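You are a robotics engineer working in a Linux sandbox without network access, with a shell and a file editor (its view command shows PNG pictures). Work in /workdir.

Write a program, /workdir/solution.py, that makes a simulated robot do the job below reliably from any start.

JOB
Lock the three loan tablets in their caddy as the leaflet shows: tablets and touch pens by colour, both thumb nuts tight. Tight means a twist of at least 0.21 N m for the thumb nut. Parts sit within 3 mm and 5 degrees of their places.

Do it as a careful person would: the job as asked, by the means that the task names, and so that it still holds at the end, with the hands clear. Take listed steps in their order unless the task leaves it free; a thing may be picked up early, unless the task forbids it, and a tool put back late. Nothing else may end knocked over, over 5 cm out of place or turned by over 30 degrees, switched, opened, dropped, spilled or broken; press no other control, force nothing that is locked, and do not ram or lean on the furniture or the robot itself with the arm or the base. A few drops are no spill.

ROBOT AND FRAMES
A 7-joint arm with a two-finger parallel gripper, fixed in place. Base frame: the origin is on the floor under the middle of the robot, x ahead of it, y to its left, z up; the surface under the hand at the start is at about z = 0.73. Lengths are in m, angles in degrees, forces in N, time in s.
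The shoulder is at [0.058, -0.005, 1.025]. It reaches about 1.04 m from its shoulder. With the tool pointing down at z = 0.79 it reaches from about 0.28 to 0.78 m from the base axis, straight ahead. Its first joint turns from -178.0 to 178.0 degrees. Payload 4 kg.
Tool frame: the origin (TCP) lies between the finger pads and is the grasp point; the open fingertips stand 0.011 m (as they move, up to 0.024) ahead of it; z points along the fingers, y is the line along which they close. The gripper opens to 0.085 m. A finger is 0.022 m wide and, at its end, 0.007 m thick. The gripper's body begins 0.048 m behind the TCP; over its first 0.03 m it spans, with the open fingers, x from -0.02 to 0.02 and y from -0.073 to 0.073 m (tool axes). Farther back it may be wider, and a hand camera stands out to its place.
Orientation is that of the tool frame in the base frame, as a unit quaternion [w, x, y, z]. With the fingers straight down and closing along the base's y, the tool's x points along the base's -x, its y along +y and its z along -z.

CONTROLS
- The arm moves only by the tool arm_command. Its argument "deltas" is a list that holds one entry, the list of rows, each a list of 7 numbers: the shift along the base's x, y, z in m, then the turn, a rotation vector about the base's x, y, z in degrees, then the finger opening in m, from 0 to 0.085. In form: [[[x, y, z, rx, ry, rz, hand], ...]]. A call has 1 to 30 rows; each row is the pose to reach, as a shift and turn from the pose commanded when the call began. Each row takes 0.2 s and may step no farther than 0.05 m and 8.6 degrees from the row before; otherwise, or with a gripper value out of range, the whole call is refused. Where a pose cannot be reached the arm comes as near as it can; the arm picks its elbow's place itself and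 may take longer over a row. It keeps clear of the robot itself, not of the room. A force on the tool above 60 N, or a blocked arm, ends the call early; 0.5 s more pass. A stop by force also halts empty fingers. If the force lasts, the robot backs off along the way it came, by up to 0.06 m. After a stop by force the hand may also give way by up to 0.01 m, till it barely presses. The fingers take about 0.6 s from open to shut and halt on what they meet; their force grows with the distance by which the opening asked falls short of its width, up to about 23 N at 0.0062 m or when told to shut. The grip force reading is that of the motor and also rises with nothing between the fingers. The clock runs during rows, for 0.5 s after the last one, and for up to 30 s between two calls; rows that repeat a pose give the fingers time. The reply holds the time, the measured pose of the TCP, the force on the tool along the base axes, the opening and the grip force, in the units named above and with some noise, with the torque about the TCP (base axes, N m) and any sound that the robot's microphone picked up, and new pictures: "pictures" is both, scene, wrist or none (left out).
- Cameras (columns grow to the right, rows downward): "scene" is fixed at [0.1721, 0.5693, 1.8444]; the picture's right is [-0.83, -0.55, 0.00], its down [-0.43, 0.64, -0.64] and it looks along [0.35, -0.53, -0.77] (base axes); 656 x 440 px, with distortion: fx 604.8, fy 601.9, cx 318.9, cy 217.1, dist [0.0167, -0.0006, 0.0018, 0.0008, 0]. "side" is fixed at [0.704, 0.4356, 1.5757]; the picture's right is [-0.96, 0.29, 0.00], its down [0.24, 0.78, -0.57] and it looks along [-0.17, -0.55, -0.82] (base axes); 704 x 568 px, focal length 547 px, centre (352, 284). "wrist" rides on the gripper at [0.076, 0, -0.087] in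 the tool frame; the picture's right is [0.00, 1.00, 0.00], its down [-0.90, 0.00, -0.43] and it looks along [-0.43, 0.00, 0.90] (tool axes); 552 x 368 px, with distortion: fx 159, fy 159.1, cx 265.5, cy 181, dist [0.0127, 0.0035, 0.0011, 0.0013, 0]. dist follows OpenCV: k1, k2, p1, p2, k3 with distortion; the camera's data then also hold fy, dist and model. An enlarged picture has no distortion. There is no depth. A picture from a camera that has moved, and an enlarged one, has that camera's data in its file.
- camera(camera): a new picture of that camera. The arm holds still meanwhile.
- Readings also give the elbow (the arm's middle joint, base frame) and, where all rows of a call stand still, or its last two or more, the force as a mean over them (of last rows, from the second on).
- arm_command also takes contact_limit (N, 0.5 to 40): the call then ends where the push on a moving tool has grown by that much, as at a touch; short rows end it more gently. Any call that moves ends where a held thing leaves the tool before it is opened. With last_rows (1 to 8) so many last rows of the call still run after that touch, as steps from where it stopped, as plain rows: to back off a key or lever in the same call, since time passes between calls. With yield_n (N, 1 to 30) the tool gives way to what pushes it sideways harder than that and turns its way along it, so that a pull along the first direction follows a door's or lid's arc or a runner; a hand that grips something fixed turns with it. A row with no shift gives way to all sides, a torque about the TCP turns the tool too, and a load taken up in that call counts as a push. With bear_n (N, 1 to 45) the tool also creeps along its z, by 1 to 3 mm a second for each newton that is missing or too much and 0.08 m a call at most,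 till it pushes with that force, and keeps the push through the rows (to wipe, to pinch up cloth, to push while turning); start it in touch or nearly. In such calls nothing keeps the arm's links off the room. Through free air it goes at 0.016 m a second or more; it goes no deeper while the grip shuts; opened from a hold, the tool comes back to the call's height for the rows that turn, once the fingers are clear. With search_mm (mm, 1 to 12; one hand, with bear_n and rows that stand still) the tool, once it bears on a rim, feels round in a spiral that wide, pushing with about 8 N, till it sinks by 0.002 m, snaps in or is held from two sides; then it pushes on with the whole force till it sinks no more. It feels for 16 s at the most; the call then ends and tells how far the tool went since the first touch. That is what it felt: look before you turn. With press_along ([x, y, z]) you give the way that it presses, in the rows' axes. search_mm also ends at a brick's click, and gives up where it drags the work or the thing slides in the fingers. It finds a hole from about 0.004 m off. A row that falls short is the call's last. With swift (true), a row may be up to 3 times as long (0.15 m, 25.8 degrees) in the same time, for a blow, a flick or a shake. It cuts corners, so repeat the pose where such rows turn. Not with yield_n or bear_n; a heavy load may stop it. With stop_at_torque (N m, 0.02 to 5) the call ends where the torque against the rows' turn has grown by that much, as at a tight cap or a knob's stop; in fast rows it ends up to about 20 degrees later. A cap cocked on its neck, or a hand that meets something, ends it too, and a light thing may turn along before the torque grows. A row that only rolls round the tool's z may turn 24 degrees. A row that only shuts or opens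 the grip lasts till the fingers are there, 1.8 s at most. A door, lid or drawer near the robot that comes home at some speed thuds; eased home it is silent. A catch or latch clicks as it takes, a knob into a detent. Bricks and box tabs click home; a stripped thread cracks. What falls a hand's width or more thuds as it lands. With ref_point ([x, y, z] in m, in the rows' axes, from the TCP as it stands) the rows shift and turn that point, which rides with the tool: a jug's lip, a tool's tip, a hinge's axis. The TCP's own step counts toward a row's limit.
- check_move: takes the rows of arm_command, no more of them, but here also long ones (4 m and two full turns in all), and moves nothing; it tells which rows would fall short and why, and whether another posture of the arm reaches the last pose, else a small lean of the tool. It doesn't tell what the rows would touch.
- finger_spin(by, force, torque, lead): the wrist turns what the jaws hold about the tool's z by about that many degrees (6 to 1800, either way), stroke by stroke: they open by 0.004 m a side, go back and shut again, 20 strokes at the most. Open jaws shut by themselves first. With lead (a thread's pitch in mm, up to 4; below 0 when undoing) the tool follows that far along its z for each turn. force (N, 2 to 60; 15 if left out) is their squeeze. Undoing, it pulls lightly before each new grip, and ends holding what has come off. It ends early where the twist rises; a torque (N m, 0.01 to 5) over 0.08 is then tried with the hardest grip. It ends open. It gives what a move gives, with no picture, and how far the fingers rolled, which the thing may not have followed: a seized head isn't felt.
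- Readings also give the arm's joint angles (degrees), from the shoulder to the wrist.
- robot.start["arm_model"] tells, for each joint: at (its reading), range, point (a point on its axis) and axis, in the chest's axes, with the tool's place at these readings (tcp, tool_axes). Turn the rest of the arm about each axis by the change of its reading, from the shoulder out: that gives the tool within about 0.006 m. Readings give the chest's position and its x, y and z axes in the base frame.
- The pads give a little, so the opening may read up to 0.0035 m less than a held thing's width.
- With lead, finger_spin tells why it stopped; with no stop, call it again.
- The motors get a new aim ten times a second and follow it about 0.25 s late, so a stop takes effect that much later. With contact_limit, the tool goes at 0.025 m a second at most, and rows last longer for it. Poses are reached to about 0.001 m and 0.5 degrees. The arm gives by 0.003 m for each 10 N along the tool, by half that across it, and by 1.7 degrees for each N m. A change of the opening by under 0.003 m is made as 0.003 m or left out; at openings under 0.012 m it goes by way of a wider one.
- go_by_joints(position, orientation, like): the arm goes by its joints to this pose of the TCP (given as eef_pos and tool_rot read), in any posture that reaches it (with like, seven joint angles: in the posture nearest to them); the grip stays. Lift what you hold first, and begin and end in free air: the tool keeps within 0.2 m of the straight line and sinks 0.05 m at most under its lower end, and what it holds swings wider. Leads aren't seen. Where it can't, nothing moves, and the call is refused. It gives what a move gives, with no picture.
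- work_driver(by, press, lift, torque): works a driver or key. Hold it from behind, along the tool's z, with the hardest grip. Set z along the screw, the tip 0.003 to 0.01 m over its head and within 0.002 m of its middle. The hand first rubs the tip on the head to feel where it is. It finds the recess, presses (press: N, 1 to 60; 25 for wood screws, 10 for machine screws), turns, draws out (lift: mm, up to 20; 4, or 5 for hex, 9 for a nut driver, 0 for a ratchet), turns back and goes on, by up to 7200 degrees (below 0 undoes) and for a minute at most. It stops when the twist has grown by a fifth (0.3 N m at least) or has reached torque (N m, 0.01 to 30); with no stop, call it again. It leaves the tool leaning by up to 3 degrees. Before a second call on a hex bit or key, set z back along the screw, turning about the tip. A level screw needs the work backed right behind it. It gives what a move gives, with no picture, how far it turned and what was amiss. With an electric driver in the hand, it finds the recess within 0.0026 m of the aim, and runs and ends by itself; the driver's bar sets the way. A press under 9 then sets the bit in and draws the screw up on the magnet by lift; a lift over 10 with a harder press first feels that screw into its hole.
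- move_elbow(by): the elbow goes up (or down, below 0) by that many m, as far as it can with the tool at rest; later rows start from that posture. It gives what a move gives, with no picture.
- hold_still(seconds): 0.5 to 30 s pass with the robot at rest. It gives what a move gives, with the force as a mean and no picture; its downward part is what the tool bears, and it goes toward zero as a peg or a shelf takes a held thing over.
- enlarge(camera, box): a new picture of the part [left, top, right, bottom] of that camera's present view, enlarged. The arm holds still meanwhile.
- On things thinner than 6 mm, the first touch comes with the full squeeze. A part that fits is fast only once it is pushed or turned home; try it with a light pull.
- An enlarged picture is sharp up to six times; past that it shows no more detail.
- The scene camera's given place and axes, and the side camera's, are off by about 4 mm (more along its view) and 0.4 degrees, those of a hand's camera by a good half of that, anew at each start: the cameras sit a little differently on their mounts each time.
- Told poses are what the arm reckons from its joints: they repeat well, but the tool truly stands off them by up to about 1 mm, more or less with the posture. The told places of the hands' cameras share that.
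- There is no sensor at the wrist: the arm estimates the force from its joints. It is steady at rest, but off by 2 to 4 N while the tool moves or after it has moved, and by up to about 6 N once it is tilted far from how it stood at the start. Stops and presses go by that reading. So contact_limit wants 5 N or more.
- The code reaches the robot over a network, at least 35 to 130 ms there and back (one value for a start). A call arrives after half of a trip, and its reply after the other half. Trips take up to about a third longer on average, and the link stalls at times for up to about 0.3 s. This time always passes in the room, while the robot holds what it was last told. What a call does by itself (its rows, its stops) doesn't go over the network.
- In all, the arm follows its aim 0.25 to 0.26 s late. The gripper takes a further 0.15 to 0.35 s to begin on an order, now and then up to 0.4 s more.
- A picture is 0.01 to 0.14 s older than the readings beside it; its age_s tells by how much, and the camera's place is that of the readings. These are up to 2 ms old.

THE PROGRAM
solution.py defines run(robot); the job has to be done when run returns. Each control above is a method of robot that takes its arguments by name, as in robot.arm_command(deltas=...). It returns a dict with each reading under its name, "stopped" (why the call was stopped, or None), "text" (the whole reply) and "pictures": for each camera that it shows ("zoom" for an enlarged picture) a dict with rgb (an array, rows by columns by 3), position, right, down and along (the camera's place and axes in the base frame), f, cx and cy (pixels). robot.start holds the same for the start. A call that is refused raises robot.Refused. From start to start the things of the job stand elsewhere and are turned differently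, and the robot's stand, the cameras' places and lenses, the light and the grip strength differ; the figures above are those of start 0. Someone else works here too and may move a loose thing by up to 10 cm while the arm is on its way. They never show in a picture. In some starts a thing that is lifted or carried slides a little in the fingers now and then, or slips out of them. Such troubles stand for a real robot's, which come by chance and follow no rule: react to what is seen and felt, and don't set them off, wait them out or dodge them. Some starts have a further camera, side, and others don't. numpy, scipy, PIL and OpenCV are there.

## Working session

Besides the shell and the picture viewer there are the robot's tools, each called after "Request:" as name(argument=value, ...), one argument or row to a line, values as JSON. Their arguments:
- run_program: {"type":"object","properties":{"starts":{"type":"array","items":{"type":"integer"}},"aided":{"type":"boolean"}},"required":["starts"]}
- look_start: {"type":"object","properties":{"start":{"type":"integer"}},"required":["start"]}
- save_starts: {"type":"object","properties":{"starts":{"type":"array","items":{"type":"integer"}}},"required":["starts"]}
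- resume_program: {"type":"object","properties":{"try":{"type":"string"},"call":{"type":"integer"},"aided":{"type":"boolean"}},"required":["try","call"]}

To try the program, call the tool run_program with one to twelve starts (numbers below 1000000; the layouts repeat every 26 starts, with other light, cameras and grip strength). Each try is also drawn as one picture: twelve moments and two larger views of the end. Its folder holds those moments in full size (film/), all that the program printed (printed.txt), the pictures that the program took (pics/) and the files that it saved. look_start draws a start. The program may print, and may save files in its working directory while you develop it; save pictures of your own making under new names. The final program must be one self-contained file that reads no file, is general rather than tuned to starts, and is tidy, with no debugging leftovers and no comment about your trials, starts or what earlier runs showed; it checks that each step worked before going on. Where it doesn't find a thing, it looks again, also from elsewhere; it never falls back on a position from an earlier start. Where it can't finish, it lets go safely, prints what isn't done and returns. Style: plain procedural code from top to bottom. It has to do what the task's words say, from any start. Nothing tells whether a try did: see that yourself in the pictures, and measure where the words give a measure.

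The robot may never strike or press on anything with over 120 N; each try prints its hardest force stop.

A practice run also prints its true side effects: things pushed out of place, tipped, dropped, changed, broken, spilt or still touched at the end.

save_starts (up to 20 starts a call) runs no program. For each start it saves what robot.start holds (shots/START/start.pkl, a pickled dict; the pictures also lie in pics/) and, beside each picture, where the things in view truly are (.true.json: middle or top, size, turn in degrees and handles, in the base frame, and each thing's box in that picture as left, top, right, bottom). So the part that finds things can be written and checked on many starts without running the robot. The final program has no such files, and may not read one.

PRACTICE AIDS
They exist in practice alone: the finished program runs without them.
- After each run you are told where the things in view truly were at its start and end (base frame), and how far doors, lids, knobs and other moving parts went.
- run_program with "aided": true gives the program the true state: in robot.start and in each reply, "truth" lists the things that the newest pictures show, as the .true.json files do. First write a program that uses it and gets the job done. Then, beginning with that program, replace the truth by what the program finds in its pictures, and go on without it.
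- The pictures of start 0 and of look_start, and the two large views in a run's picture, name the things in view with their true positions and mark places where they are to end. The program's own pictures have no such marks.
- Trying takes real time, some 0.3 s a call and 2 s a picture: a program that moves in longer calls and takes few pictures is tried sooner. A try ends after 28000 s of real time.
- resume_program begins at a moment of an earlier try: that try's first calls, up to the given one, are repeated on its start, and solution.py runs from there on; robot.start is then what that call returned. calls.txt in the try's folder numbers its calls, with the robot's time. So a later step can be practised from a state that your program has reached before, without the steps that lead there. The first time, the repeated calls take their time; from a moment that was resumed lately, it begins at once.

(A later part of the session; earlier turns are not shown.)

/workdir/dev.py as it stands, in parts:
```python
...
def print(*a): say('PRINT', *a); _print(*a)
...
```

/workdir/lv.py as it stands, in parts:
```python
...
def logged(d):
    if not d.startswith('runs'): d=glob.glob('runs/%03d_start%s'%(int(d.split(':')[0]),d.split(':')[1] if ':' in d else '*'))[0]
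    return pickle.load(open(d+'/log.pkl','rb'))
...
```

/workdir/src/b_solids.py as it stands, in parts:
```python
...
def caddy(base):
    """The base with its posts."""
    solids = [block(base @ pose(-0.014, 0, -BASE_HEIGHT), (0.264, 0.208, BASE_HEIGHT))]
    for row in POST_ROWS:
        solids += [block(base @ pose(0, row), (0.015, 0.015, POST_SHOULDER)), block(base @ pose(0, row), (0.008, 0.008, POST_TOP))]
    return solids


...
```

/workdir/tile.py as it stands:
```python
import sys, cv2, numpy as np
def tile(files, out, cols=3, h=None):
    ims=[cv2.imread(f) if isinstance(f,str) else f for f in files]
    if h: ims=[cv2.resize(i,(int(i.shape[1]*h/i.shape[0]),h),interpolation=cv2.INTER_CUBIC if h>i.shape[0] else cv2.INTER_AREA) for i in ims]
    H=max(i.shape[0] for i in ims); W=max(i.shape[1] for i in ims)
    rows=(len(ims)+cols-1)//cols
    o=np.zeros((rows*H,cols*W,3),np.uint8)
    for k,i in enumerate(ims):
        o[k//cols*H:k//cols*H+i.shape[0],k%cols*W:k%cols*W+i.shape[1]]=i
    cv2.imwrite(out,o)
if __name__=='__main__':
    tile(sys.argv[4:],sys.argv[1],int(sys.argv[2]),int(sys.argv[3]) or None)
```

Request:
run_program(
  starts=[52,54,55,58,66,68,70,73,77,53,59,74],
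  aided=false,
)

```text
start 52: the program ran to its end; ended at 1779 s after 649 calls; force stops 0; side effects: none; picture: runs/039_start52/film.png
truly, at the start (base frame, m): caddy base middle [0.627, -0.327, 0.815], turned -90.0 degrees; loan tablet middle [0.605, -0.017, 0.803], turned -90.0 degrees; loan tablet middle [0.605, 0.015, 0.803], turned -90.0 degrees; loan tablet middle [0.605, 0.048, 0.803], turned -90.0 degrees; divider middle [0.605, 0.08, 0.776], turned -90.0 degrees; divider middle [0.605, 0.107, 0.776], turned -90.0 degrees; divider middle [0.605, 0.134, 0.776], turned -90.0 degrees; divider middle [0.605, 0.161, 0.776], turned -90.0 degrees; touch pen middle [0.63, 0.22, 0.789], turned -90.0 degrees; touch pen middle [0.67, 0.22, 0.789], turned -90.0 degrees; touch pen middle [0.71, 0.22, 0.789], turned -90.0 degrees; lock bar middle [0.652, -0.162, 0.736], turned 9.0 degrees; spacer sleeve middle [0.744, 0.222, 0.748], turned 137.0 degrees; spacer sleeve middle [0.739, 0.18, 0.748], turned -32.0 degrees; thumb nut middle [0.429, -0.193, 0.737], turned 105.0 degrees; thumb nut middle [0.445, -0.104, 0.737], turned -85.0 degrees
truly, at the end (base frame, m): caddy base middle [0.628, -0.327, 0.815], turned -90.0 degrees; loan tablet middle [0.641, -0.327, 0.805], turned -90.0 degrees; loan tablet middle [0.641, -0.367, 0.805], turned -90.0 degrees; loan tablet middle [0.642, -0.287, 0.805], turned -90.0 degrees; divider middle [0.642, -0.306, 0.778], turned -90.0 degrees; divider middle [0.642, -0.347, 0.778], turned -90.0 degrees; divider middle [0.641, -0.267, 0.778], turned -90.0 degrees; divider middle [0.641, -0.387, 0.778], turned -90.0 degrees; touch pen middle [0.514, -0.366, 0.791], turned -104.0 degrees; touch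 pen middle [0.514, -0.287, 0.791], turned -120.0 degrees; touch pen middle [0.513, -0.326, 0.791], turned -105.0 degrees; lock bar middle [0.642, -0.327, 0.882], turned -90.0 degrees; spacer sleeve middle [0.641, -0.415, 0.858], turned 62.0 degrees; spacer sleeve middle [0.642, -0.239, 0.858], turned -89.0 degrees; thumb nut middle [0.642, -0.239, 0.895], turned 128.0 degrees; thumb nut middle [0.641, -0.415, 0.895], turned -92.0 degrees
Done: the tablets are locked in their caddy.

start 54: the program ran to its end; ended at 1772 s after 650 calls; force stops 0; side effects: none; picture: runs/039_start54/film.png
truly, at the start (base frame, m): caddy base middle [0.606, -0.114, 0.815], turned -88.0 degrees; loan tablet middle [0.605, 0.183, 0.803], turned -90.0 degrees; loan tablet middle [0.605, 0.215, 0.803], turned -90.0 degrees; loan tablet middle [0.605, 0.248, 0.803], turned -90.0 degrees; divider middle [0.605, 0.28, 0.776], turned -90.0 degrees; divider middle [0.605, 0.307, 0.776], turned -90.0 degrees; divider middle [0.605, 0.334, 0.776], turned -90.0 degrees; divider middle [0.605, 0.361, 0.776], turned -90.0 degrees; touch pen middle [0.63, 0.42, 0.789], turned -90.0 degrees; touch pen middle [0.67, 0.42, 0.789], turned -90.0 degrees; touch pen middle [0.71, 0.42, 0.789], turned -90.0 degrees; lock bar middle [0.659, 0.066, 0.736], turned 172.0 degrees; spacer sleeve middle [0.565, 0.413, 0.748], turned -84.0 degrees; spacer sleeve middle [0.463, 0.388, 0.748], turned 166.0 degrees; thumb nut middle [0.302, 0.068, 0.737], turned 4.0 degrees; thumb nut middle [0.433, 0.052, 0.737], turned -160.0 degrees
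truly, at the end (base frame, m): caddy base middle [0.607, -0.114, 0.815], turned -88.0 degrees; loan tablet middle [0.621, -0.113, 0.805], turned -88.0 degrees; loan tablet middle [0.621, -0.153, 0.805], turned -88.0 degrees; loan tablet middle [0.619, -0.073, 0.805], turned -88.0 degrees; divider middle [0.62, -0.093, 0.778], turned -88.0 degrees; divider middle [0.621, -0.133, 0.778], turned -88.0 degrees; divider middle [0.618, -0.053, 0.778], turned -88.0 degrees; divider middle [0.623, -0.173, 0.778], turned -88.0 degrees; touch pen middle [0.495, -0.158, 0.791], turned -118.0 degrees; touch pen middle [0.492, -0.078, 0.791], turned -133.0 degrees; touch pen middle [0.493, -0.118, 0.791], turned -119.0 degrees; lock bar middle [0.621, -0.114, 0.882], turned 92.0 degrees; spacer sleeve middle [0.618, -0.025, 0.858], turned -126.0 degrees; spacer sleeve middle [0.624, -0.201, 0.858], turned 106.0 degrees; thumb nut middle [0.617, -0.025, 0.895], turned -34.0 degrees; thumb nut middle [0.624, -0.201, 0.895], turned 175.0 degrees
Done: the tablets are locked in their caddy.

start 55: the program ran to its end; ended at 1953 s after 710 calls; force stops 0; side effects: none; picture: runs/039_start55/film.png
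truly, at the start (base frame, m): caddy base middle [0.608, -0.114, 0.815], turned 82.0 degrees; loan tablet middle [0.605, 0.183, 0.803], turned -90.0 degrees; loan tablet middle [0.605, 0.215, 0.803], turned -90.0 degrees; loan tablet middle [0.605, 0.248, 0.803], turned -90.0 degrees; divider middle [0.605, 0.28, 0.776], turned -90.0 degrees; divider middle [0.605, 0.307, 0.776], turned -90.0 degrees; divider middle [0.605, 0.334, 0.776], turned -90.0 degrees; divider middle [0.605, 0.361, 0.776], turned -90.0 degrees; touch pen middle [0.63, 0.42, 0.789], turned -90.0 degrees; touch pen middle [0.67, 0.42, 0.789], turned -90.0 degrees; touch pen middle [0.71, 0.42, 0.789], turned -90.0 degrees; lock bar middle [0.459, 0.058, 0.736], turned -177.0 degrees; spacer sleeve middle [0.441, 0.296, 0.748], turned -86.0 degrees; spacer sleeve middle [0.745, 0.31, 0.748], turned -104.0 degrees; thumb nut middle [0.317, 0.07, 0.737], turned -70.0 degrees; thumb nut middle [0.588, 0.131, 0.737], turned 43.0 degrees
truly, at the end (base frame, m): caddy base middle [0.609, -0.114, 0.815], turned 82.0 degrees; loan tablet middle [0.595, -0.113, 0.805], turned 82.0 degrees; loan tablet middle [0.601, -0.072, 0.805], turned 82.0 degrees; loan tablet middle [0.59, -0.152, 0.805], turned 82.0 degrees; divider middle [0.592, -0.132, 0.778], turned -98.0 degrees; divider middle [0.598, -0.092, 0.778], turned -98.0 degrees; divider middle [0.587, -0.171, 0.778], turned -98.0 degrees; divider middle [0.603, -0.053, 0.778], turned -98.0 degrees; touch pen middle [0.727, -0.091, 0.791], turned 68.0 degrees; touch pen middle [0.717, -0.169, 0.791], turned -128.0 degrees; touch pen middle [0.722, -0.13, 0.791], turned -128.0 degrees; lock bar middle [0.596, -0.112, 0.882], turned 82.0 degrees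; spacer sleeve middle [0.584, -0.199, 0.858], turned -151.0 degrees; spacer sleeve middle [0.607, -0.025, 0.858], turned -119.0 degrees; thumb nut middle [0.583, -0.199, 0.895], turned -107.0 degrees; thumb nut middle [0.607, -0.025, 0.895], turned -16.0 degrees
Done: the tablets are locked in their caddy.

start 58: the program ran to its end; ended at 1978 s after 716 calls; force stops 0; side effects: none; picture: runs/039_start58/film.png
truly, at the start (base frame, m): caddy base middle [0.565, -0.172, 0.815], turned -92.0 degrees; loan tablet middle [0.605, 0.133, 0.803], turned -90.0 degrees; loan tablet middle [0.605, 0.165, 0.803], turned -90.0 degrees; loan tablet middle [0.605, 0.198, 0.803], turned -90.0 degrees; divider middle [0.605, 0.23, 0.776], turned -90.0 degrees; divider middle [0.605, 0.257, 0.776], turned -90.0 degrees; divider middle [0.605, 0.284, 0.776], turned -90.0 degrees; divider middle [0.605, 0.311, 0.776], turned -90.0 degrees; touch pen middle [0.63, 0.37, 0.789], turned -90.0 degrees; touch pen middle [0.67, 0.37, 0.789], turned -90.0 degrees; touch pen middle [0.71, 0.37, 0.789], turned -90.0 degrees; lock bar middle [0.654, 0.028, 0.736], turned -20.0 degrees; spacer sleeve middle [0.743, 0.212, 0.748], turned 162.0 degrees; spacer sleeve middle [0.377, 0.19, 0.748], turned -103.0 degrees; thumb nut middle [0.418, 0.105, 0.737], turned -11.0 degrees; thumb nut middle [0.467, -0.011, 0.737], turned -33.0 degrees
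truly, at the end (base frame, m): caddy base middle [0.563, -0.172, 0.815], turned -92.0 degrees; loan tablet middle [0.578, -0.173, 0.805], turned -92.0 degrees; loan tablet middle [0.575, -0.212, 0.805], turned -92.0 degrees; loan tablet middle [0.579, -0.133, 0.805], turned -92.0 degrees; divider middle [0.578, -0.153, 0.778], turned -92.0 degrees; divider middle [0.576, -0.193, 0.778], turned -92.0 degrees; divider middle [0.579, -0.113, 0.778], turned -92.0 degrees; divider middle [0.575, -0.233, 0.778], turned -92.0 degrees; touch pen middle [0.448, -0.208, 0.791], turned -122.0 degrees; touch pen middle [0.451, -0.129, 0.791], turned -137.0 degrees; touch pen middle [0.449, -0.169, 0.791], turned -124.0 degrees; lock bar middle [0.577, -0.173, 0.882], turned -92.0 degrees; spacer sleeve middle [0.574, -0.261, 0.858], turned 125.0 degrees; spacer sleeve middle [0.581, -0.085, 0.858], turned -135.0 degrees; thumb nut middle [0.58, -0.085, 0.895], turned -14.0 degrees; thumb nut middle [0.574, -0.261, 0.895], turned -52.0 degrees
lock bar: it is no longer where it was
Done: the tablets are locked in their caddy.

start 66: the program ran to its end; ended at 1772 s after 628 calls; force stops 0; side effects: none; picture: runs/039_start66/film.png
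truly, at the start (base frame, m): caddy base middle [0.619, -0.227, 0.815], turned -85.0 degrees; loan tablet middle [0.605, 0.083, 0.803], turned -90.0 degrees; loan tablet middle [0.605, 0.115, 0.803], turned -90.0 degrees; loan tablet middle [0.605, 0.148, 0.803], turned -90.0 degrees; divider middle [0.605, 0.18, 0.776], turned -90.0 degrees; divider middle [0.605, 0.207, 0.776], turned -90.0 degrees; divider middle [0.605, 0.234, 0.776], turned -90.0 degrees; divider middle [0.605, 0.261, 0.776], turned -90.0 degrees; touch pen middle [0.63, 0.32, 0.789], turned -90.0 degrees; touch pen middle [0.67, 0.32, 0.789], turned -90.0 degrees; touch pen middle [0.71, 0.32, 0.789], turned -90.0 degrees; lock bar middle [0.347, -0.109, 0.736], turned -105.0 degrees; spacer sleeve middle [0.46, 0.092, 0.748], turned 105.0 degrees; spacer sleeve middle [0.76, 0.302, 0.748], turned -162.0 degrees; thumb nut middle [0.431, -0.007, 0.737], turned 101.0 degrees; thumb nut middle [0.615, -0.001, 0.737], turned 102.0 degrees
truly, at the end (base frame, m): caddy base middle [0.62, -0.227, 0.815], turned -85.0 degrees; loan tablet middle [0.634, -0.226, 0.805], turned -85.0 degrees; loan tablet middle [0.638, -0.265, 0.805], turned -85.0 degrees; loan tablet middle [0.63, -0.185, 0.805], turned -85.0 degrees; divider middle [0.632, -0.205, 0.778], turned -85.0 degrees; divider middle [0.635, -0.246, 0.778], turned -85.0 degrees; divider middle [0.628, -0.165, 0.778], turned -85.0 degrees; divider middle [0.638, -0.285, 0.778], turned -85.0 degrees; touch pen middle [0.51, -0.277, 0.791], turned -115.0 degrees; touch pen middle [0.503, -0.197, 0.791], turned -130.0 degrees; touch pen middle [0.506, -0.236, 0.791], turned -115.0 degrees; lock bar middle [0.633, -0.225, 0.882], turned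 -85.0 degrees; spacer sleeve middle [0.641, -0.313, 0.858], turned 64.0 degrees; spacer sleeve middle [0.626, -0.137, 0.858], turned 154.0 degrees; thumb nut middle [0.626, -0.138, 0.895], turned 110.0 degrees; thumb nut middle [0.641, -0.313, 0.895], turned 85.0 degrees
thumb nut: it is no longer where it was
Done: the tablets are locked in their caddy.

start 68: the program ran to its end; ended at 1730 s after 642 calls; force stops 0; side effects: none; picture: runs/039_start68/film.png
truly, at the start (base frame, m): caddy base middle [0.586, -0.032, 0.815], turned -79.0 degrees; loan tablet middle [0.605, 0.233, 0.803], turned -90.0 degrees; loan tablet middle [0.605, 0.265, 0.803], turned -90.0 degrees; loan tablet middle [0.605, 0.298, 0.803], turned -90.0 degrees; divider middle [0.605, 0.33, 0.776], turned -90.0 degrees; divider middle [0.605, 0.357, 0.776], turned -90.0 degrees; divider middle [0.605, 0.384, 0.776], turned -90.0 degrees; divider middle [0.605, 0.411, 0.776], turned -90.0 degrees; touch pen middle [0.63, 0.47, 0.789], turned -90.0 degrees; touch pen middle [0.67, 0.47, 0.789], turned -90.0 degrees; touch pen middle [0.71, 0.47, 0.789], turned -90.0 degrees; lock bar middle [0.607, 0.155, 0.736], turned -2.0 degrees; spacer sleeve middle [0.362, 0.32, 0.748], turned -59.0 degrees; spacer sleeve middle [0.595, 0.447, 0.748], turned 127.0 degrees; thumb nut middle [0.426, 0.226, 0.737], turned 112.0 degrees; thumb nut middle [0.395, 0.157, 0.737], turned -88.0 degrees
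truly, at the end (base frame, m): caddy base middle [0.586, -0.03, 0.815], turned -79.0 degrees; loan tablet middle [0.599, -0.028, 0.805], turned -79.0 degrees; loan tablet middle [0.607, -0.067, 0.805], turned -79.0 degrees; loan tablet middle [0.592, 0.011, 0.805], turned -79.0 degrees; divider middle [0.596, -0.008, 0.778], turned -79.0 degrees; divider middle [0.604, -0.047, 0.778], turned -79.0 degrees; divider middle [0.588, 0.031, 0.778], turned -79.0 degrees; divider middle [0.611, -0.086, 0.778], turned -79.0 degrees; touch pen middle [0.483, -0.092, 0.791], turned -123.0 degrees; touch pen middle [0.467, -0.013, 0.791], turned -139.0 degrees; touch pen middle [0.475, -0.052, 0.791], turned -93.0 degrees; lock bar middle [0.6, -0.028, 0.882], turned -79.0 degrees; spacer sleeve middle [0.617, -0.114, 0.858], turned -131.0 degrees; spacer sleeve middle [0.583, 0.059, 0.858], turned 63.0 degrees; thumb nut middle [0.617, -0.114, 0.895], turned 65.0 degrees; thumb nut middle [0.583, 0.059, 0.895], turned -96.0 degrees
lock bar: it is no longer where it was
Done: the tablets are locked in their caddy.

start 70: the program ran to its end; ended at 1864 s after 661 calls; force stops 0; side effects: none; picture: runs/039_start70/film.png
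truly, at the start (base frame, m): caddy base middle [0.267, -0.657, 0.815], turned -130.0 degrees; loan tablet middle [0.487, -0.44, 0.803], turned -135.0 degrees; loan tablet middle [0.51, -0.417, 0.803], turned -135.0 degrees; loan tablet middle [0.532, -0.394, 0.803], turned -135.0 degrees; divider middle [0.555, -0.371, 0.776], turned -135.0 degrees; divider middle [0.574, -0.352, 0.776], turned -135.0 degrees; divider middle [0.594, -0.333, 0.776], turned -135.0 degrees; divider middle [0.613, -0.314, 0.776], turned -135.0 degrees; touch pen middle [0.672, -0.29, 0.789], turned -135.0 degrees; touch pen middle [0.7, -0.318, 0.789], turned -135.0 degrees; touch pen middle [0.728, -0.346, 0.789], turned -135.0 degrees; lock bar middle [0.332, -0.502, 0.736], turned -50.0 degrees; spacer sleeve middle [0.675, -0.476, 0.748], turned 174.0 degrees; spacer sleeve middle [0.768, -0.484, 0.748], turned -100.0 degrees; thumb nut middle [0.218, -0.335, 0.737], turned -102.0 degrees; thumb nut middle [0.445, -0.528, 0.737], turned -124.0 degrees
truly, at the end (base frame, m): caddy base middle [0.267, -0.656, 0.815], turned -131.0 degrees; loan tablet middle [0.278, -0.666, 0.805], turned -131.0 degrees; loan tablet middle [0.252, -0.695, 0.805], turned -131.0 degrees; loan tablet middle [0.305, -0.636, 0.805], turned -131.0 degrees; divider middle [0.291, -0.65, 0.778], turned -131.0 degrees; divider middle [0.265, -0.681, 0.778], turned -131.0 degrees; divider middle [0.318, -0.62, 0.778], turned -131.0 degrees; divider middle [0.239, -0.711, 0.778], turned -131.0 degrees; touch pen middle [0.155, -0.611, 0.791], turned -146.0 degrees; touch pen middle [0.208, -0.551, 0.791], turned -161.0 degrees; touch pen middle [0.182, -0.581, 0.791], turned -146.0 degrees; lock bar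 middle [0.278, -0.666, 0.882], turned -131.0 degrees; spacer sleeve middle [0.221, -0.732, 0.858], turned 147.0 degrees; spacer sleeve middle [0.336, -0.599, 0.858], turned -64.0 degrees; thumb nut middle [0.336, -0.599, 0.895], turned -126.0 degrees; thumb nut middle [0.22, -0.732, 0.895], turned -132.0 degrees
Done: the tablets are locked in their caddy.

start 73: the program ran to its end; ended at 714 s after 298 calls; force stops 0; side effects: none; picture: runs/039_start73/film.png
truly, at the start (base frame, m): caddy base middle [0.58, -0.17, 0.815], turned -91.0 degrees; loan tablet middle [0.605, 0.133, 0.803], turned -90.0 degrees; loan tablet middle [0.605, 0.165, 0.803], turned -90.0 degrees; loan tablet middle [0.605, 0.198, 0.803], turned -90.0 degrees; divider middle [0.605, 0.23, 0.776], turned -90.0 degrees; divider middle [0.605, 0.257, 0.776], turned -90.0 degrees; divider middle [0.605, 0.284, 0.776], turned -90.0 degrees; divider middle [0.605, 0.311, 0.776], turned -90.0 degrees; touch pen middle [0.63, 0.37, 0.789], turned -90.0 degrees; touch pen middle [0.67, 0.37, 0.789], turned -90.0 degrees; touch pen middle [0.71, 0.37, 0.789], turned -90.0 degrees; lock bar middle [0.608, 0.035, 0.736], turned -1.0 degrees; spacer sleeve middle [0.559, 0.394, 0.748], turned -142.0 degrees; spacer sleeve middle [0.435, 0.211, 0.748], turned 100.0 degrees; thumb nut middle [0.412, 0.114, 0.737], turned 48.0 degrees; thumb nut middle [0.514, -0.026, 0.737], turned -72.0 degrees
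truly, at the end (base frame, m): caddy base middle [0.58, -0.17, 0.815], turned -91.0 degrees; loan tablet middle [0.594, -0.17, 0.805], turned -91.0 degrees; loan tablet middle [0.593, -0.211, 0.805], turned -91.0 degrees; loan tablet middle [0.595, -0.131, 0.805], turned -91.0 degrees; divider middle [0.594, -0.151, 0.778], turned -91.0 degrees; divider middle [0.593, -0.191, 0.778], turned -91.0 degrees; divider middle [0.595, -0.111, 0.778], turned -91.0 degrees; divider middle [0.592, -0.23, 0.778], turned -91.0 degrees; touch pen middle [0.63, 0.37, 0.789], turned -90.0 degrees; touch pen middle [0.61, -0.027, 0.735], turned 88.0 degrees; touch pen middle [0.71, 0.37, 0.789], turned -90.0 degrees; lock bar middle [0.608, 0.035, 0.736], turned -1.0 degrees; spacer sleeve middle [0.559, 0.394, 0.748], turned -142.0 degrees; spacer sleeve middle [0.435, 0.211, 0.748], turned 100.0 degrees; thumb nut middle [0.412, 0.114, 0.737], turned 48.0 degrees; thumb nut middle [0.514, -0.026, 0.737], turned -72.0 degrees
pink touch pen: the arm was stopped on its way (stopped in row 20: the held thing left the tool; the commanded pose is now the measured one)
pink touch pen: it was not found
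pink touch pen: it was not found
pink touch pen: it was not found
pink touch pen: it was not found
pink touch pen: it was not found
pink touch pen: it was not found
pink touch pen: it was not found
Stopped at pink touch pen: it was not found.
Not done: pink touch pen, teal touch pen, yellow touch pen, sleeve, sleeve, lock bar, thumb nut, thumb nut

start 77: the program ran to its end; ended at 463 s after 197 calls; force stops 0; side effects: none; picture: runs/039_start77/film.png
truly, at the start (base frame, m): caddy base middle [0.647, -0.187, 0.815], turned -90.0 degrees; loan tablet middle [0.655, 0.083, 0.803], turned -90.0 degrees; loan tablet middle [0.655, 0.115, 0.803], turned -90.0 degrees; loan tablet middle [0.655, 0.148, 0.803], turned -90.0 degrees; divider middle [0.655, 0.18, 0.776], turned -90.0 degrees; divider middle [0.655, 0.207, 0.776], turned -90.0 degrees; divider middle [0.655, 0.234, 0.776], turned -90.0 degrees; divider middle [0.655, 0.261, 0.776], turned -90.0 degrees; touch pen middle [0.68, 0.32, 0.789], turned -90.0 degrees; touch pen middle [0.72, 0.32, 0.789], turned -90.0 degrees; touch pen middle [0.76, 0.32, 0.789], turned -90.0 degrees; lock bar middle [0.41, -0.054, 0.736], turned 80.0 degrees; spacer sleeve middle [0.72, 0.006, 0.748], turned -81.0 degrees; spacer sleeve middle [0.813, 0.165, 0.748], turned -37.0 degrees; thumb nut middle [0.555, 0.018, 0.737], turned 5.0 degrees; thumb nut middle [0.58, -0.046, 0.737], turned 98.0 degrees
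truly, at the end (base frame, m): caddy base middle [0.647, -0.187, 0.815], turned -90.0 degrees; loan tablet middle [0.655, 0.083, 0.803], turned -90.0 degrees; loan tablet middle [0.655, 0.115, 0.803], turned -90.0 degrees; loan tablet middle [0.655, 0.148, 0.803], turned -90.0 degrees; divider middle [0.661, -0.168, 0.775], turned -90.0 degrees; divider middle [0.661, -0.208, 0.779], turned -90.0 degrees; divider middle [0.66, -0.126, 0.779], turned -90.0 degrees; divider middle [0.661, -0.247, 0.778], turned -90.0 degrees; touch pen middle [0.68, 0.32, 0.789], turned -90.0 degrees; touch pen middle [0.72, 0.32, 0.789], turned -90.0 degrees; touch pen middle [0.76, 0.32, 0.789], turned -90.0 degrees; lock bar middle [0.41, -0.054, 0.736], turned 80.0 degrees; spacer sleeve middle [0.72, 0.006, 0.748], turned -81.0 degrees; spacer sleeve middle [0.813, 0.165, 0.748], turned -37.0 degrees; thumb nut middle [0.555, 0.018, 0.737], turned 5.0 degrees; thumb nut middle [0.58, -0.046, 0.737], turned 98.0 degrees
divider: it did not come up flat between the fingers (stopped in row 12: the held thing left the tool; the commanded pose is now the measured one)
divider: the arm was stopped on its way (stopped in row 1: the held thing left the tool; the commanded pose is now the measured one)
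divider: it was not found
divider: it was not found
divider: it was not found
divider: the fingers shut on nothing
divider: it was not found
divider: it was not found
divider: it was not found
Stopped at divider: it was not found.
Not done: divider, pink tablet, teal tablet, yellow tablet, pink touch pen, teal touch pen, yellow touch pen, sleeve, sleeve, lock bar, thumb nut, thumb nut

start 53: the program ran to its end; ended at 1822 s after 685 calls; force stops 0; side effects: none; picture: runs/039_start53/film.png
truly, at the start (base frame, m): caddy base middle [0.621, -0.505, 0.815], turned -97.0 degrees; loan tablet middle [0.605, -0.217, 0.803], turned -90.0 degrees; loan tablet middle [0.605, -0.185, 0.803], turned -90.0 degrees; loan tablet middle [0.605, -0.152, 0.803], turned -90.0 degrees; divider middle [0.605, -0.12, 0.776], turned -90.0 degrees; divider middle [0.605, -0.093, 0.776], turned -90.0 degrees; divider middle [0.605, -0.066, 0.776], turned -90.0 degrees; divider middle [0.605, -0.039, 0.776], turned -90.0 degrees; touch pen middle [0.63, 0.02, 0.789], turned -90.0 degrees; touch pen middle [0.67, 0.02, 0.789], turned -90.0 degrees; touch pen middle [0.71, 0.02, 0.789], turned -90.0 degrees; lock bar middle [0.6, -0.359, 0.736], turned 0.0 degrees; spacer sleeve middle [0.755, -0.121, 0.748], turned -16.0 degrees; spacer sleeve middle [0.397, -0.068, 0.748], turned 136.0 degrees; thumb nut middle [0.339, -0.388, 0.737], turned -131.0 degrees; thumb nut middle [0.519, -0.293, 0.737], turned -78.0 degrees
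truly, at the end (base frame, m): caddy base middle [0.619, -0.503, 0.815], turned -98.0 degrees; loan tablet middle [0.633, -0.505, 0.805], turned -98.0 degrees; loan tablet middle [0.628, -0.545, 0.805], turned -98.0 degrees; loan tablet middle [0.638, -0.465, 0.805], turned -98.0 degrees; divider middle [0.636, -0.486, 0.778], turned -98.0 degrees; divider middle [0.63, -0.525, 0.778], turned -98.0 degrees; divider middle [0.641, -0.445, 0.778], turned -98.0 degrees; divider middle [0.625, -0.564, 0.778], turned -98.0 degrees; touch pen middle [0.501, -0.526, 0.791], turned -99.0 degrees; touch pen middle [0.512, -0.447, 0.791], turned -113.0 degrees; touch pen middle [0.506, -0.487, 0.791], turned -98.0 degrees; lock bar middle [0.633, -0.506, 0.882], turned -99.0 degrees; spacer sleeve middle [0.646, -0.418, 0.858], turned -39.0 degrees; spacer sleeve middle [0.621, -0.592, 0.858], turned 10.0 degrees; thumb nut middle [0.646, -0.418, 0.895], turned -98.0 degrees; thumb nut middle [0.62, -0.592, 0.895], turned -156.0 degrees
thumb nut: the post is no longer where it was
Done: the tablets are locked in their caddy.

start 59: the program ran to its end; ended at 1810 s after 683 calls; force stops 0; side effects: none; picture: runs/039_start59/film.png
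truly, at the start (base frame, m): caddy base middle [0.706, 0.265, 0.815], turned -36.0 degrees; loan tablet middle [0.511, 0.486, 0.803], turned -45.0 degrees; loan tablet middle [0.488, 0.509, 0.803], turned -45.0 degrees; loan tablet middle [0.465, 0.532, 0.803], turned -45.0 degrees; divider middle [0.442, 0.555, 0.776], turned -45.0 degrees; divider middle [0.423, 0.574, 0.776], turned -45.0 degrees; divider middle [0.404, 0.593, 0.776], turned -45.0 degrees; divider middle [0.385, 0.612, 0.776], turned -45.0 degrees; touch pen middle [0.361, 0.672, 0.789], turned -45.0 degrees; touch pen middle [0.389, 0.7, 0.789], turned -45.0 degrees; touch pen middle [0.417, 0.728, 0.789], turned -45.0 degrees; lock bar middle [0.616, 0.415, 0.736], turned 38.0 degrees; spacer sleeve middle [0.377, 0.435, 0.748], turned -61.0 degrees; spacer sleeve middle [0.413, 0.388, 0.748], turned 16.0 degrees; thumb nut middle [0.535, 0.167, 0.737], turned -76.0 degrees; thumb nut middle [0.461, 0.319, 0.737], turned -165.0 degrees
truly, at the end (base frame, m): caddy base middle [0.706, 0.266, 0.815], turned -36.0 degrees; loan tablet middle [0.714, 0.277, 0.805], turned -36.0 degrees; loan tablet middle [0.747, 0.254, 0.805], turned -36.0 degrees; loan tablet middle [0.682, 0.3, 0.805], turned -36.0 degrees; divider middle [0.698, 0.289, 0.778], turned -36.0 degrees; divider middle [0.731, 0.265, 0.778], turned -36.0 degrees; divider middle [0.665, 0.312, 0.778], turned -36.0 degrees; divider middle [0.762, 0.242, 0.778], turned -36.0 degrees; touch pen middle [0.672, 0.15, 0.791], turned -50.0 degrees; touch pen middle [0.608, 0.197, 0.791], turned -66.0 degrees; touch pen middle [0.639, 0.173, 0.791], turned -65.0 degrees; lock bar middle [0.714, 0.277, 0.882], turned -36.0 degrees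; spacer sleeve middle [0.786, 0.226, 0.858], turned -83.0 degrees; spacer sleeve middle [0.642, 0.329, 0.858], turned -1.0 degrees; thumb nut middle [0.643, 0.328, 0.895], turned -103.0 degrees; thumb nut middle [0.785, 0.225, 0.895], turned 8.0 degrees
Done: the tablets are locked in their caddy.

start 74: the program ran to its end; ended at 1739 s after 634 calls; force stops 0; side effects: none; picture: runs/039_start74/film.png
truly, at the start (base frame, m): caddy base middle [0.591, -0.489, 0.815], turned -93.0 degrees; loan tablet middle [0.605, -0.217, 0.803], turned -90.0 degrees; loan tablet middle [0.605, -0.185, 0.803], turned -90.0 degrees; loan tablet middle [0.605, -0.152, 0.803], turned -90.0 degrees; divider middle [0.605, -0.12, 0.776], turned -90.0 degrees; divider middle [0.605, -0.093, 0.776], turned -90.0 degrees; divider middle [0.605, -0.066, 0.776], turned -90.0 degrees; divider middle [0.605, -0.039, 0.776], turned -90.0 degrees; touch pen middle [0.63, 0.02, 0.789], turned -90.0 degrees; touch pen middle [0.67, 0.02, 0.789], turned -90.0 degrees; touch pen middle [0.71, 0.02, 0.789], turned -90.0 degrees; lock bar middle [0.643, -0.349, 0.736], turned -180.0 degrees; spacer sleeve middle [0.772, -0.056, 0.748], turned -27.0 degrees; spacer sleeve middle [0.747, -0.097, 0.748], turned -163.0 degrees; thumb nut middle [0.371, -0.42, 0.737], turned 27.0 degrees; thumb nut middle [0.442, -0.324, 0.737], turned -81.0 degrees
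truly, at the end (base frame, m): caddy base middle [0.591, -0.489, 0.815], turned -93.0 degrees; loan tablet middle [0.605, -0.489, 0.805], turned -93.0 degrees; loan tablet middle [0.603, -0.529, 0.805], turned -93.0 degrees; loan tablet middle [0.607, -0.45, 0.805], turned -93.0 degrees; divider middle [0.606, -0.469, 0.778], turned -93.0 degrees; divider middle [0.604, -0.509, 0.778], turned -93.0 degrees; divider middle [0.608, -0.429, 0.778], turned -93.0 degrees; divider middle [0.602, -0.549, 0.778], turned -93.0 degrees; touch pen middle [0.476, -0.524, 0.791], turned -93.0 degrees; touch pen middle [0.479, -0.444, 0.791], turned -108.0 degrees; touch pen middle [0.478, -0.484, 0.791], turned -93.0 degrees; lock bar middle [0.605, -0.49, 0.882], turned 87.0 degrees; spacer sleeve middle [0.609, -0.402, 0.858], turned -29.0 degrees; spacer sleeve middle [0.601, -0.577, 0.858], turned 158.0 degrees; thumb nut middle [0.601, -0.577, 0.895], turned 3.0 degrees; thumb nut middle [0.609, -0.402, 0.895], turned -61.0 degrees
Done: the tablets are locked in their caddy.
```

```bash
cd /workdir
grep -n "PRINT\|SOUND\|MOVE" runs/039_start77/dev.txt runs/039_start73/dev.txt runs/039_start53/dev.txt | cut -c1-250; python3 - <<'E'
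from lv import *
for r in ('39:77','39:73'):
    L=logged(r); print(r,[(n,l['tag'][:13],l['call']) for n,l in enumerate(L)][-34:])
E
python3 tile.py pics/t.png 2 480 runs/039_start77/film/11*.png runs/039_start73/film/11*.png
```

```text
runs/039_start77/dev.txt:43: 202.5 PRINT divider: it did not come up flat between the fingers (stopped in row 12: the held thing left the tool; the commanded pose is now the measured one)
runs/039_start77/dev.txt:66: 310.3    MOVE FAILED the arm was stopped on its way (stopped in row 1: the held thing left the tool; the commanded pose is now the measured one) off [ 1.  -0.3  0.4] [-0.1  1.1  0. ] q [-17.0, 43.3, 0.8, 77.5, -4.1, 50.7,
runs/039_start77/dev.txt:67: 310.3 PRINT divider: the arm was stopped on its way (stopped in row 1: the held thing left the tool; the commanded pose is now the measured one)
runs/039_start77/dev.txt:75: 334.0 PRINT divider: it was not found
runs/039_start77/dev.txt:83: 353.0 PRINT divider: it was not found
runs/039_start77/dev.txt:91: 371.8 PRINT divider: it was not found
runs/039_start77/dev.txt:97: 397.9 PRINT divider: the fingers shut on nothing
runs/039_start77/dev.txt:105: 420.9 PRINT divider: it was not found
runs/039_start77/dev.txt:113: 439.6 PRINT divider: it was not found
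runs/039_start77/dev.txt:121: 458.4 PRINT divider: it was not found
runs/039_start77/dev.txt:122: 462.6 PRINT Stopped at divider: it was not found.
runs/039_start77/dev.txt:123: 462.6 PRINT Not done: divider, pink tablet, teal tablet, yellow tablet, pink touch pen, teal touch pen, yellow touch pen, sleeve, sleeve, lock bar, thumb nut, thumb nut
runs/039_start73/dev.txt:125: 530.5    SOUND #212 ['heard: thud']
runs/039_start73/dev.txt:127: 530.5    MOVE FAILED the arm was stopped on its way (stopped in row 20: the held thing left the tool; the commanded pose is now the measured one) off [155.4 195.8  -0.3] [-0.1 -1.7 23.2] q [24.3, 30.8, 30.6, 72.6, -17.4,
runs/039_start73/dev.txt:128: 530.5 PRINT pink touch pen: the arm was stopped on its way (stopped in row 20: the held thing left the tool; the commanded pose is now the measured one)
runs/039_start73/dev.txt:148: 554.0 PRINT pink touch pen: it was not found
runs/039_start73/dev.txt:168: 579.9 PRINT pink touch pen: it was not found
runs/039_start73/dev.txt:188: 605.6 PRINT pink touch pen: it was not found
runs/039_start73/dev.txt:208: 631.6 PRINT pink touch pen: it was not found
runs/039_start73/dev.txt:228: 657.6 PRINT pink touch pen: it was not found
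runs/039_start73/dev.txt:248: 683.7 PRINT pink touch pen: it was not found
runs/039_start73/dev.txt:268: 710.0 PRINT pink touch pen: it was not found
runs/039_start73/dev.txt:269: 714.4 PRINT Stopped at pink touch pen: it was not found.
runs/039_start73/dev.txt:270: 714.4 PRINT Not done: pink touch pen, teal touch pen, yellow touch pen, sleeve, sleeve, lock bar, thumb nut, thumb nut
runs/039_start53/dev.txt:320:1349.6 PRINT thumb nut: the post is no longer where it was
runs/039_start53/dev.txt:425:1821.5 PRINT Done: the tablets are locked in their caddy.
39:77 [(14, 'fit_in/grasp', 48), (15, 'insert/track_', 56), (16, 'inspect_seat/', 66), (17, 'inspect_seat/', 67), (18, 'inspect_place', 69), (19, 'fit_in/grasp', 72), (20, 'inspect_place', 84), (21, 'fit_in/grasp', 87), (22, 'insert/track_', 95), (23, 'inspect_seat/', 105), (24, 'inspect_seat/', 106), (25, 'inspect_place', 108), (26, 'fit_in/grasp', 111), (27, 'insert/track_', 119), (28, 'inspect_place', 128), (29, 'inspect_seat/', 130), (30, 'inspect_seat/', 131), (31, 'inspect_place', 138), (32, 'inspect_seat/', 140), (33, 'inspect_seat/', 141), (34, 'inspect_place', 148), (35, 'inspect_seat/', 150), (36, 'inspect_seat/', 151), (37, 'inspect_place', 158), (38, 'fit_in/grasp', 161), (39, 'inspect_place', 172), (40, 'inspect_seat/', 174), (41, 'inspect_seat/', 175), (42, 'inspect_place', 182), (43, 'inspect_seat/', 184), (44, 'inspect_seat/', 185), (45, 'inspect_place', 192), (46, 'inspect_seat/', 194), (47, 'inspect_seat/', 195)]
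39:73 [(34, 'inspect_seat/', 152), (35, 'inspect_place', 154), (36, 'fit_in/grasp', 157), (37, 'insert/track_', 165), (38, 'inspect_seat/', 175), (39, 'inspect_seat/', 176), (40, 'inspect_place', 178), (41, 'fit_in/grasp', 181), (42, 'insert/track_', 189), (43, 'inspect_seat/', 199), (44, 'inspect_seat/', 200), (45, 'inspect_place', 203), (46, 'fit_in/grasp', 206), (47, 'inspect_place', 220), (48, 'inspect_seat/', 223), (49, 'inspect_seat/', 224), (50, 'inspect_place', 232), (51, 'inspect_seat/', 235), (52, 'inspect_seat/', 236), (53, 'inspect_place', 244), (54, 'inspect_seat/', 247), (55, 'inspect_seat/', 248), (56, 'inspect_place', 256), (57, 'inspect_seat/', 259), (58, 'inspect_seat/', 260), (59, 'inspect_place', 268), (60, 'inspect_seat/', 271), (61, 'inspect_seat/', 272), (62, 'inspect_place', 280), (63, 'inspect_seat/', 283), (64, 'inspect_seat/', 284), (65, 'inspect_place', 292), (66, 'inspect_seat/', 295), (67, 'inspect_seat/', 296)]
```

View /workdir/pics/t.png

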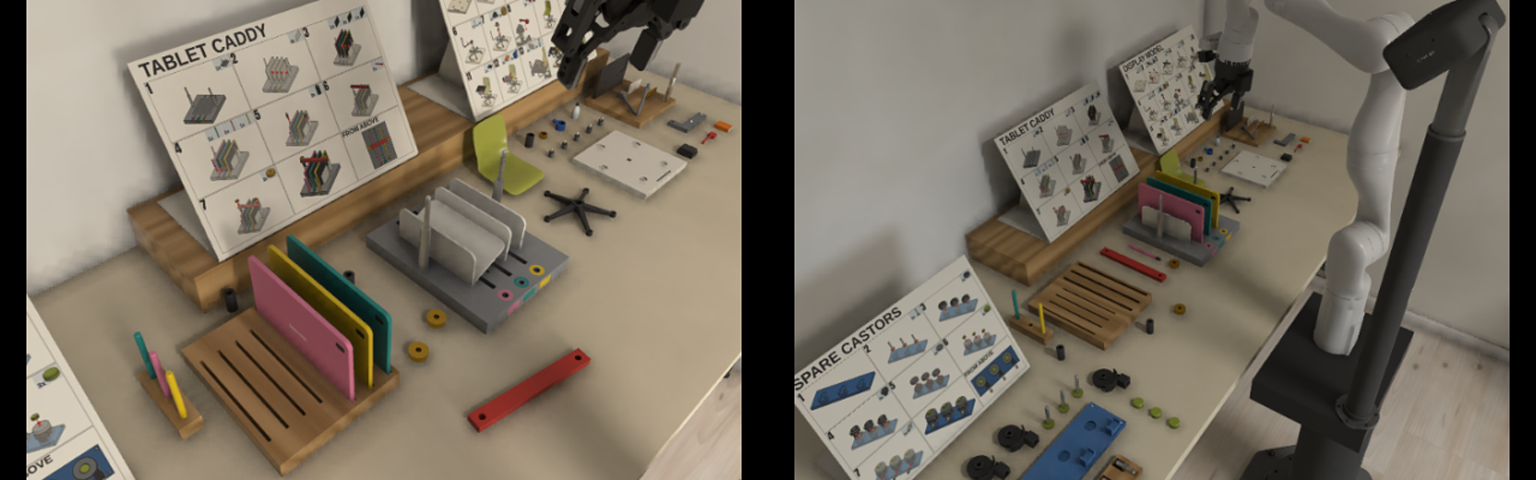

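```bash
cd /workdir; sed -n 36,70p runs/039_start77/dev.txt | cut -c1-330; sed -n 120,128p runs/039_start73/dev.txt | cut -c1-400; python3 lv.py 39:77/26-30+39:73/47,48 4 300
```

```text
 182.2    v17 divider [-0.1  0.   0.  -0.1] 1.00 
 182.2 INSTALL divider None [  0. -20.] call 67
 187.7    v18 divider [ 0.1  0.   0.  -0. ] 1.00 
 187.7   grip (24, 0.026, 0, -7) 0 0 ease 3.9 cpu 0.3
 192.7    v19 divider [ 0.   0.2  0.  -0. ] 0.76 
 199.8   taken gap 0.0047 hold [ 0.1  0.  -0.1] F 38.0 call 75
 202.5    #76 arm_command ['stopped in row 12: the held thing left the tool; the commanded pose is now the measured one']
 202.5 PRINT divider: it did not come up flat between the fingers (stopped in row 12: the held thing left the tool; the commanded pose is now the measured one)
 219.7    v20 divider [-0.8 -0.4  0.   0. ] 1.00 
 219.7   grip (24, 0.026, 0, -7) 0 0 ease 3.9 cpu 0.3
 224.7    v21 divider [0.  0.2 0.  0. ] 0.72 
 231.9   taken gap 0.0047 hold [-0.1  0.  -0. ] F 38.3 call 90
 248.0    v22 base [ 0.3  0.3  0.9 -0. ] 0.92
 248.0    held  q [-27.4, 40.7, -5.7, 89.8, -12.3, 28.0, 33.6]
 253.0    lowered, left -0.0 [-0.1 -0.3] F [1.0, 0.5, -0.1] call 97
 259.6    wiggled, left -0.2 True [0.6, 0.2, -0.6]
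 266.7    lowered, left 0.3 [ 0.1 -0.3] F [0.6, -0.5, 0.4] call 100
 266.7   slot_in None left 0.3
 266.7    before release 
 272.6    after release 
 274.4    v23 base [ 0.2 -0.2 -0.2  0. ] 0.98
 274.4    v24 divider [-0.4  0.3  0.  -0.1] 1.00 
 274.4 INSTALL divider None [ 0. 20.] call 106
 280.5    v25 divider [-0.1  0.1  0.  -0.1] 1.00 
 280.5   grip (8, 0.021, -0.018, -18) 0 0 ease 3.8 cpu 1.8
 286.9    v26 divider [-0.   0.5  0.   0. ] 0.73 
 293.6   taken gap 0.008 hold [ 0.   0.  -0.1] F 40.8 call 114
 309.2    v27 base [ 0.2  0.1  1.  -0. ] 0.76
 309.2    held  q [-16.7, 43.7, 1.1, 76.5, -3.9, 51.9, 19.7]
 310.3    #120 arm_command ['stopped in row 1: the held thing left the tool; the commanded pose is now the measured one']
 310.3    MOVE FAILED the arm was stopped on its way (stopped in row 1: the held thing left the tool; the commanded pose is now the measured one) off [ 1.  -0.3  0.4] [-0.1  1.1  0. ] q [-17.0, 43.3, 0.8, 77.5, -4.1, 50.7, 20.0] wanted [np.float64(-17.581959378879656), np.float64(42.69845801676361), 0.0, np.float64(79.0904684700
 310.3 PRINT divider: the arm was stopped on its way (stopped in row 1: the held thing left the tool; the commanded pose is now the measured one)
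 328.8    v28 divider [1.4 3.7 0.  0.1] 0.69 
 328.8    v28 divider [-2.  -3.2  0.   0.1] 0.64 
 328.8    v28 divider [ 1.   3.1  0.  -0. ] 0.57 
 498.3 INSTALL touch pen pink [-128.   40.] call 200
 507.9    v45 touch pen [-0.3 -0.2  0.   0. ] 1.00 
 507.9   grip (8, 0.028, 0, 0) 30 345 ease 3.9 cpu 0.1
 512.0    v46 touch pen [-0.  -0.4  0.   0. ] 1.00 
 519.2   taken gap 0.009 hold [ 0.2  0.  -0.9] F 37.5 call 209
 530.5    SOUND #212 ['heard: thud']
 530.5    #212 arm_command ['heard: thud', 'stopped in row 20: the held thing left the tool; the commanded pose is now the measured one']
 530.5    MOVE FAILED the arm was stopped on its way (stopped in row 20: the held thing left the tool; the commanded pose is now the measured one) off [155.4 195.8  -0.3] [-0.1 -1.7 23.2] q [24.3, 30.8, 30.6, 72.6, -17.4, 71.2, 12.5] wanted [np.float64(-17.440667487634066), np.float64(11.800603129073068), 0.0, np.float64(97.47975850738257), np.float64(-0.16748489748105982), np.float64(62.721114113
 530.5 PRINT pink touch pen: the arm was stopped on its way (stopped in row 20: the held thing left the tool; the commanded pose is now the measured one)
```

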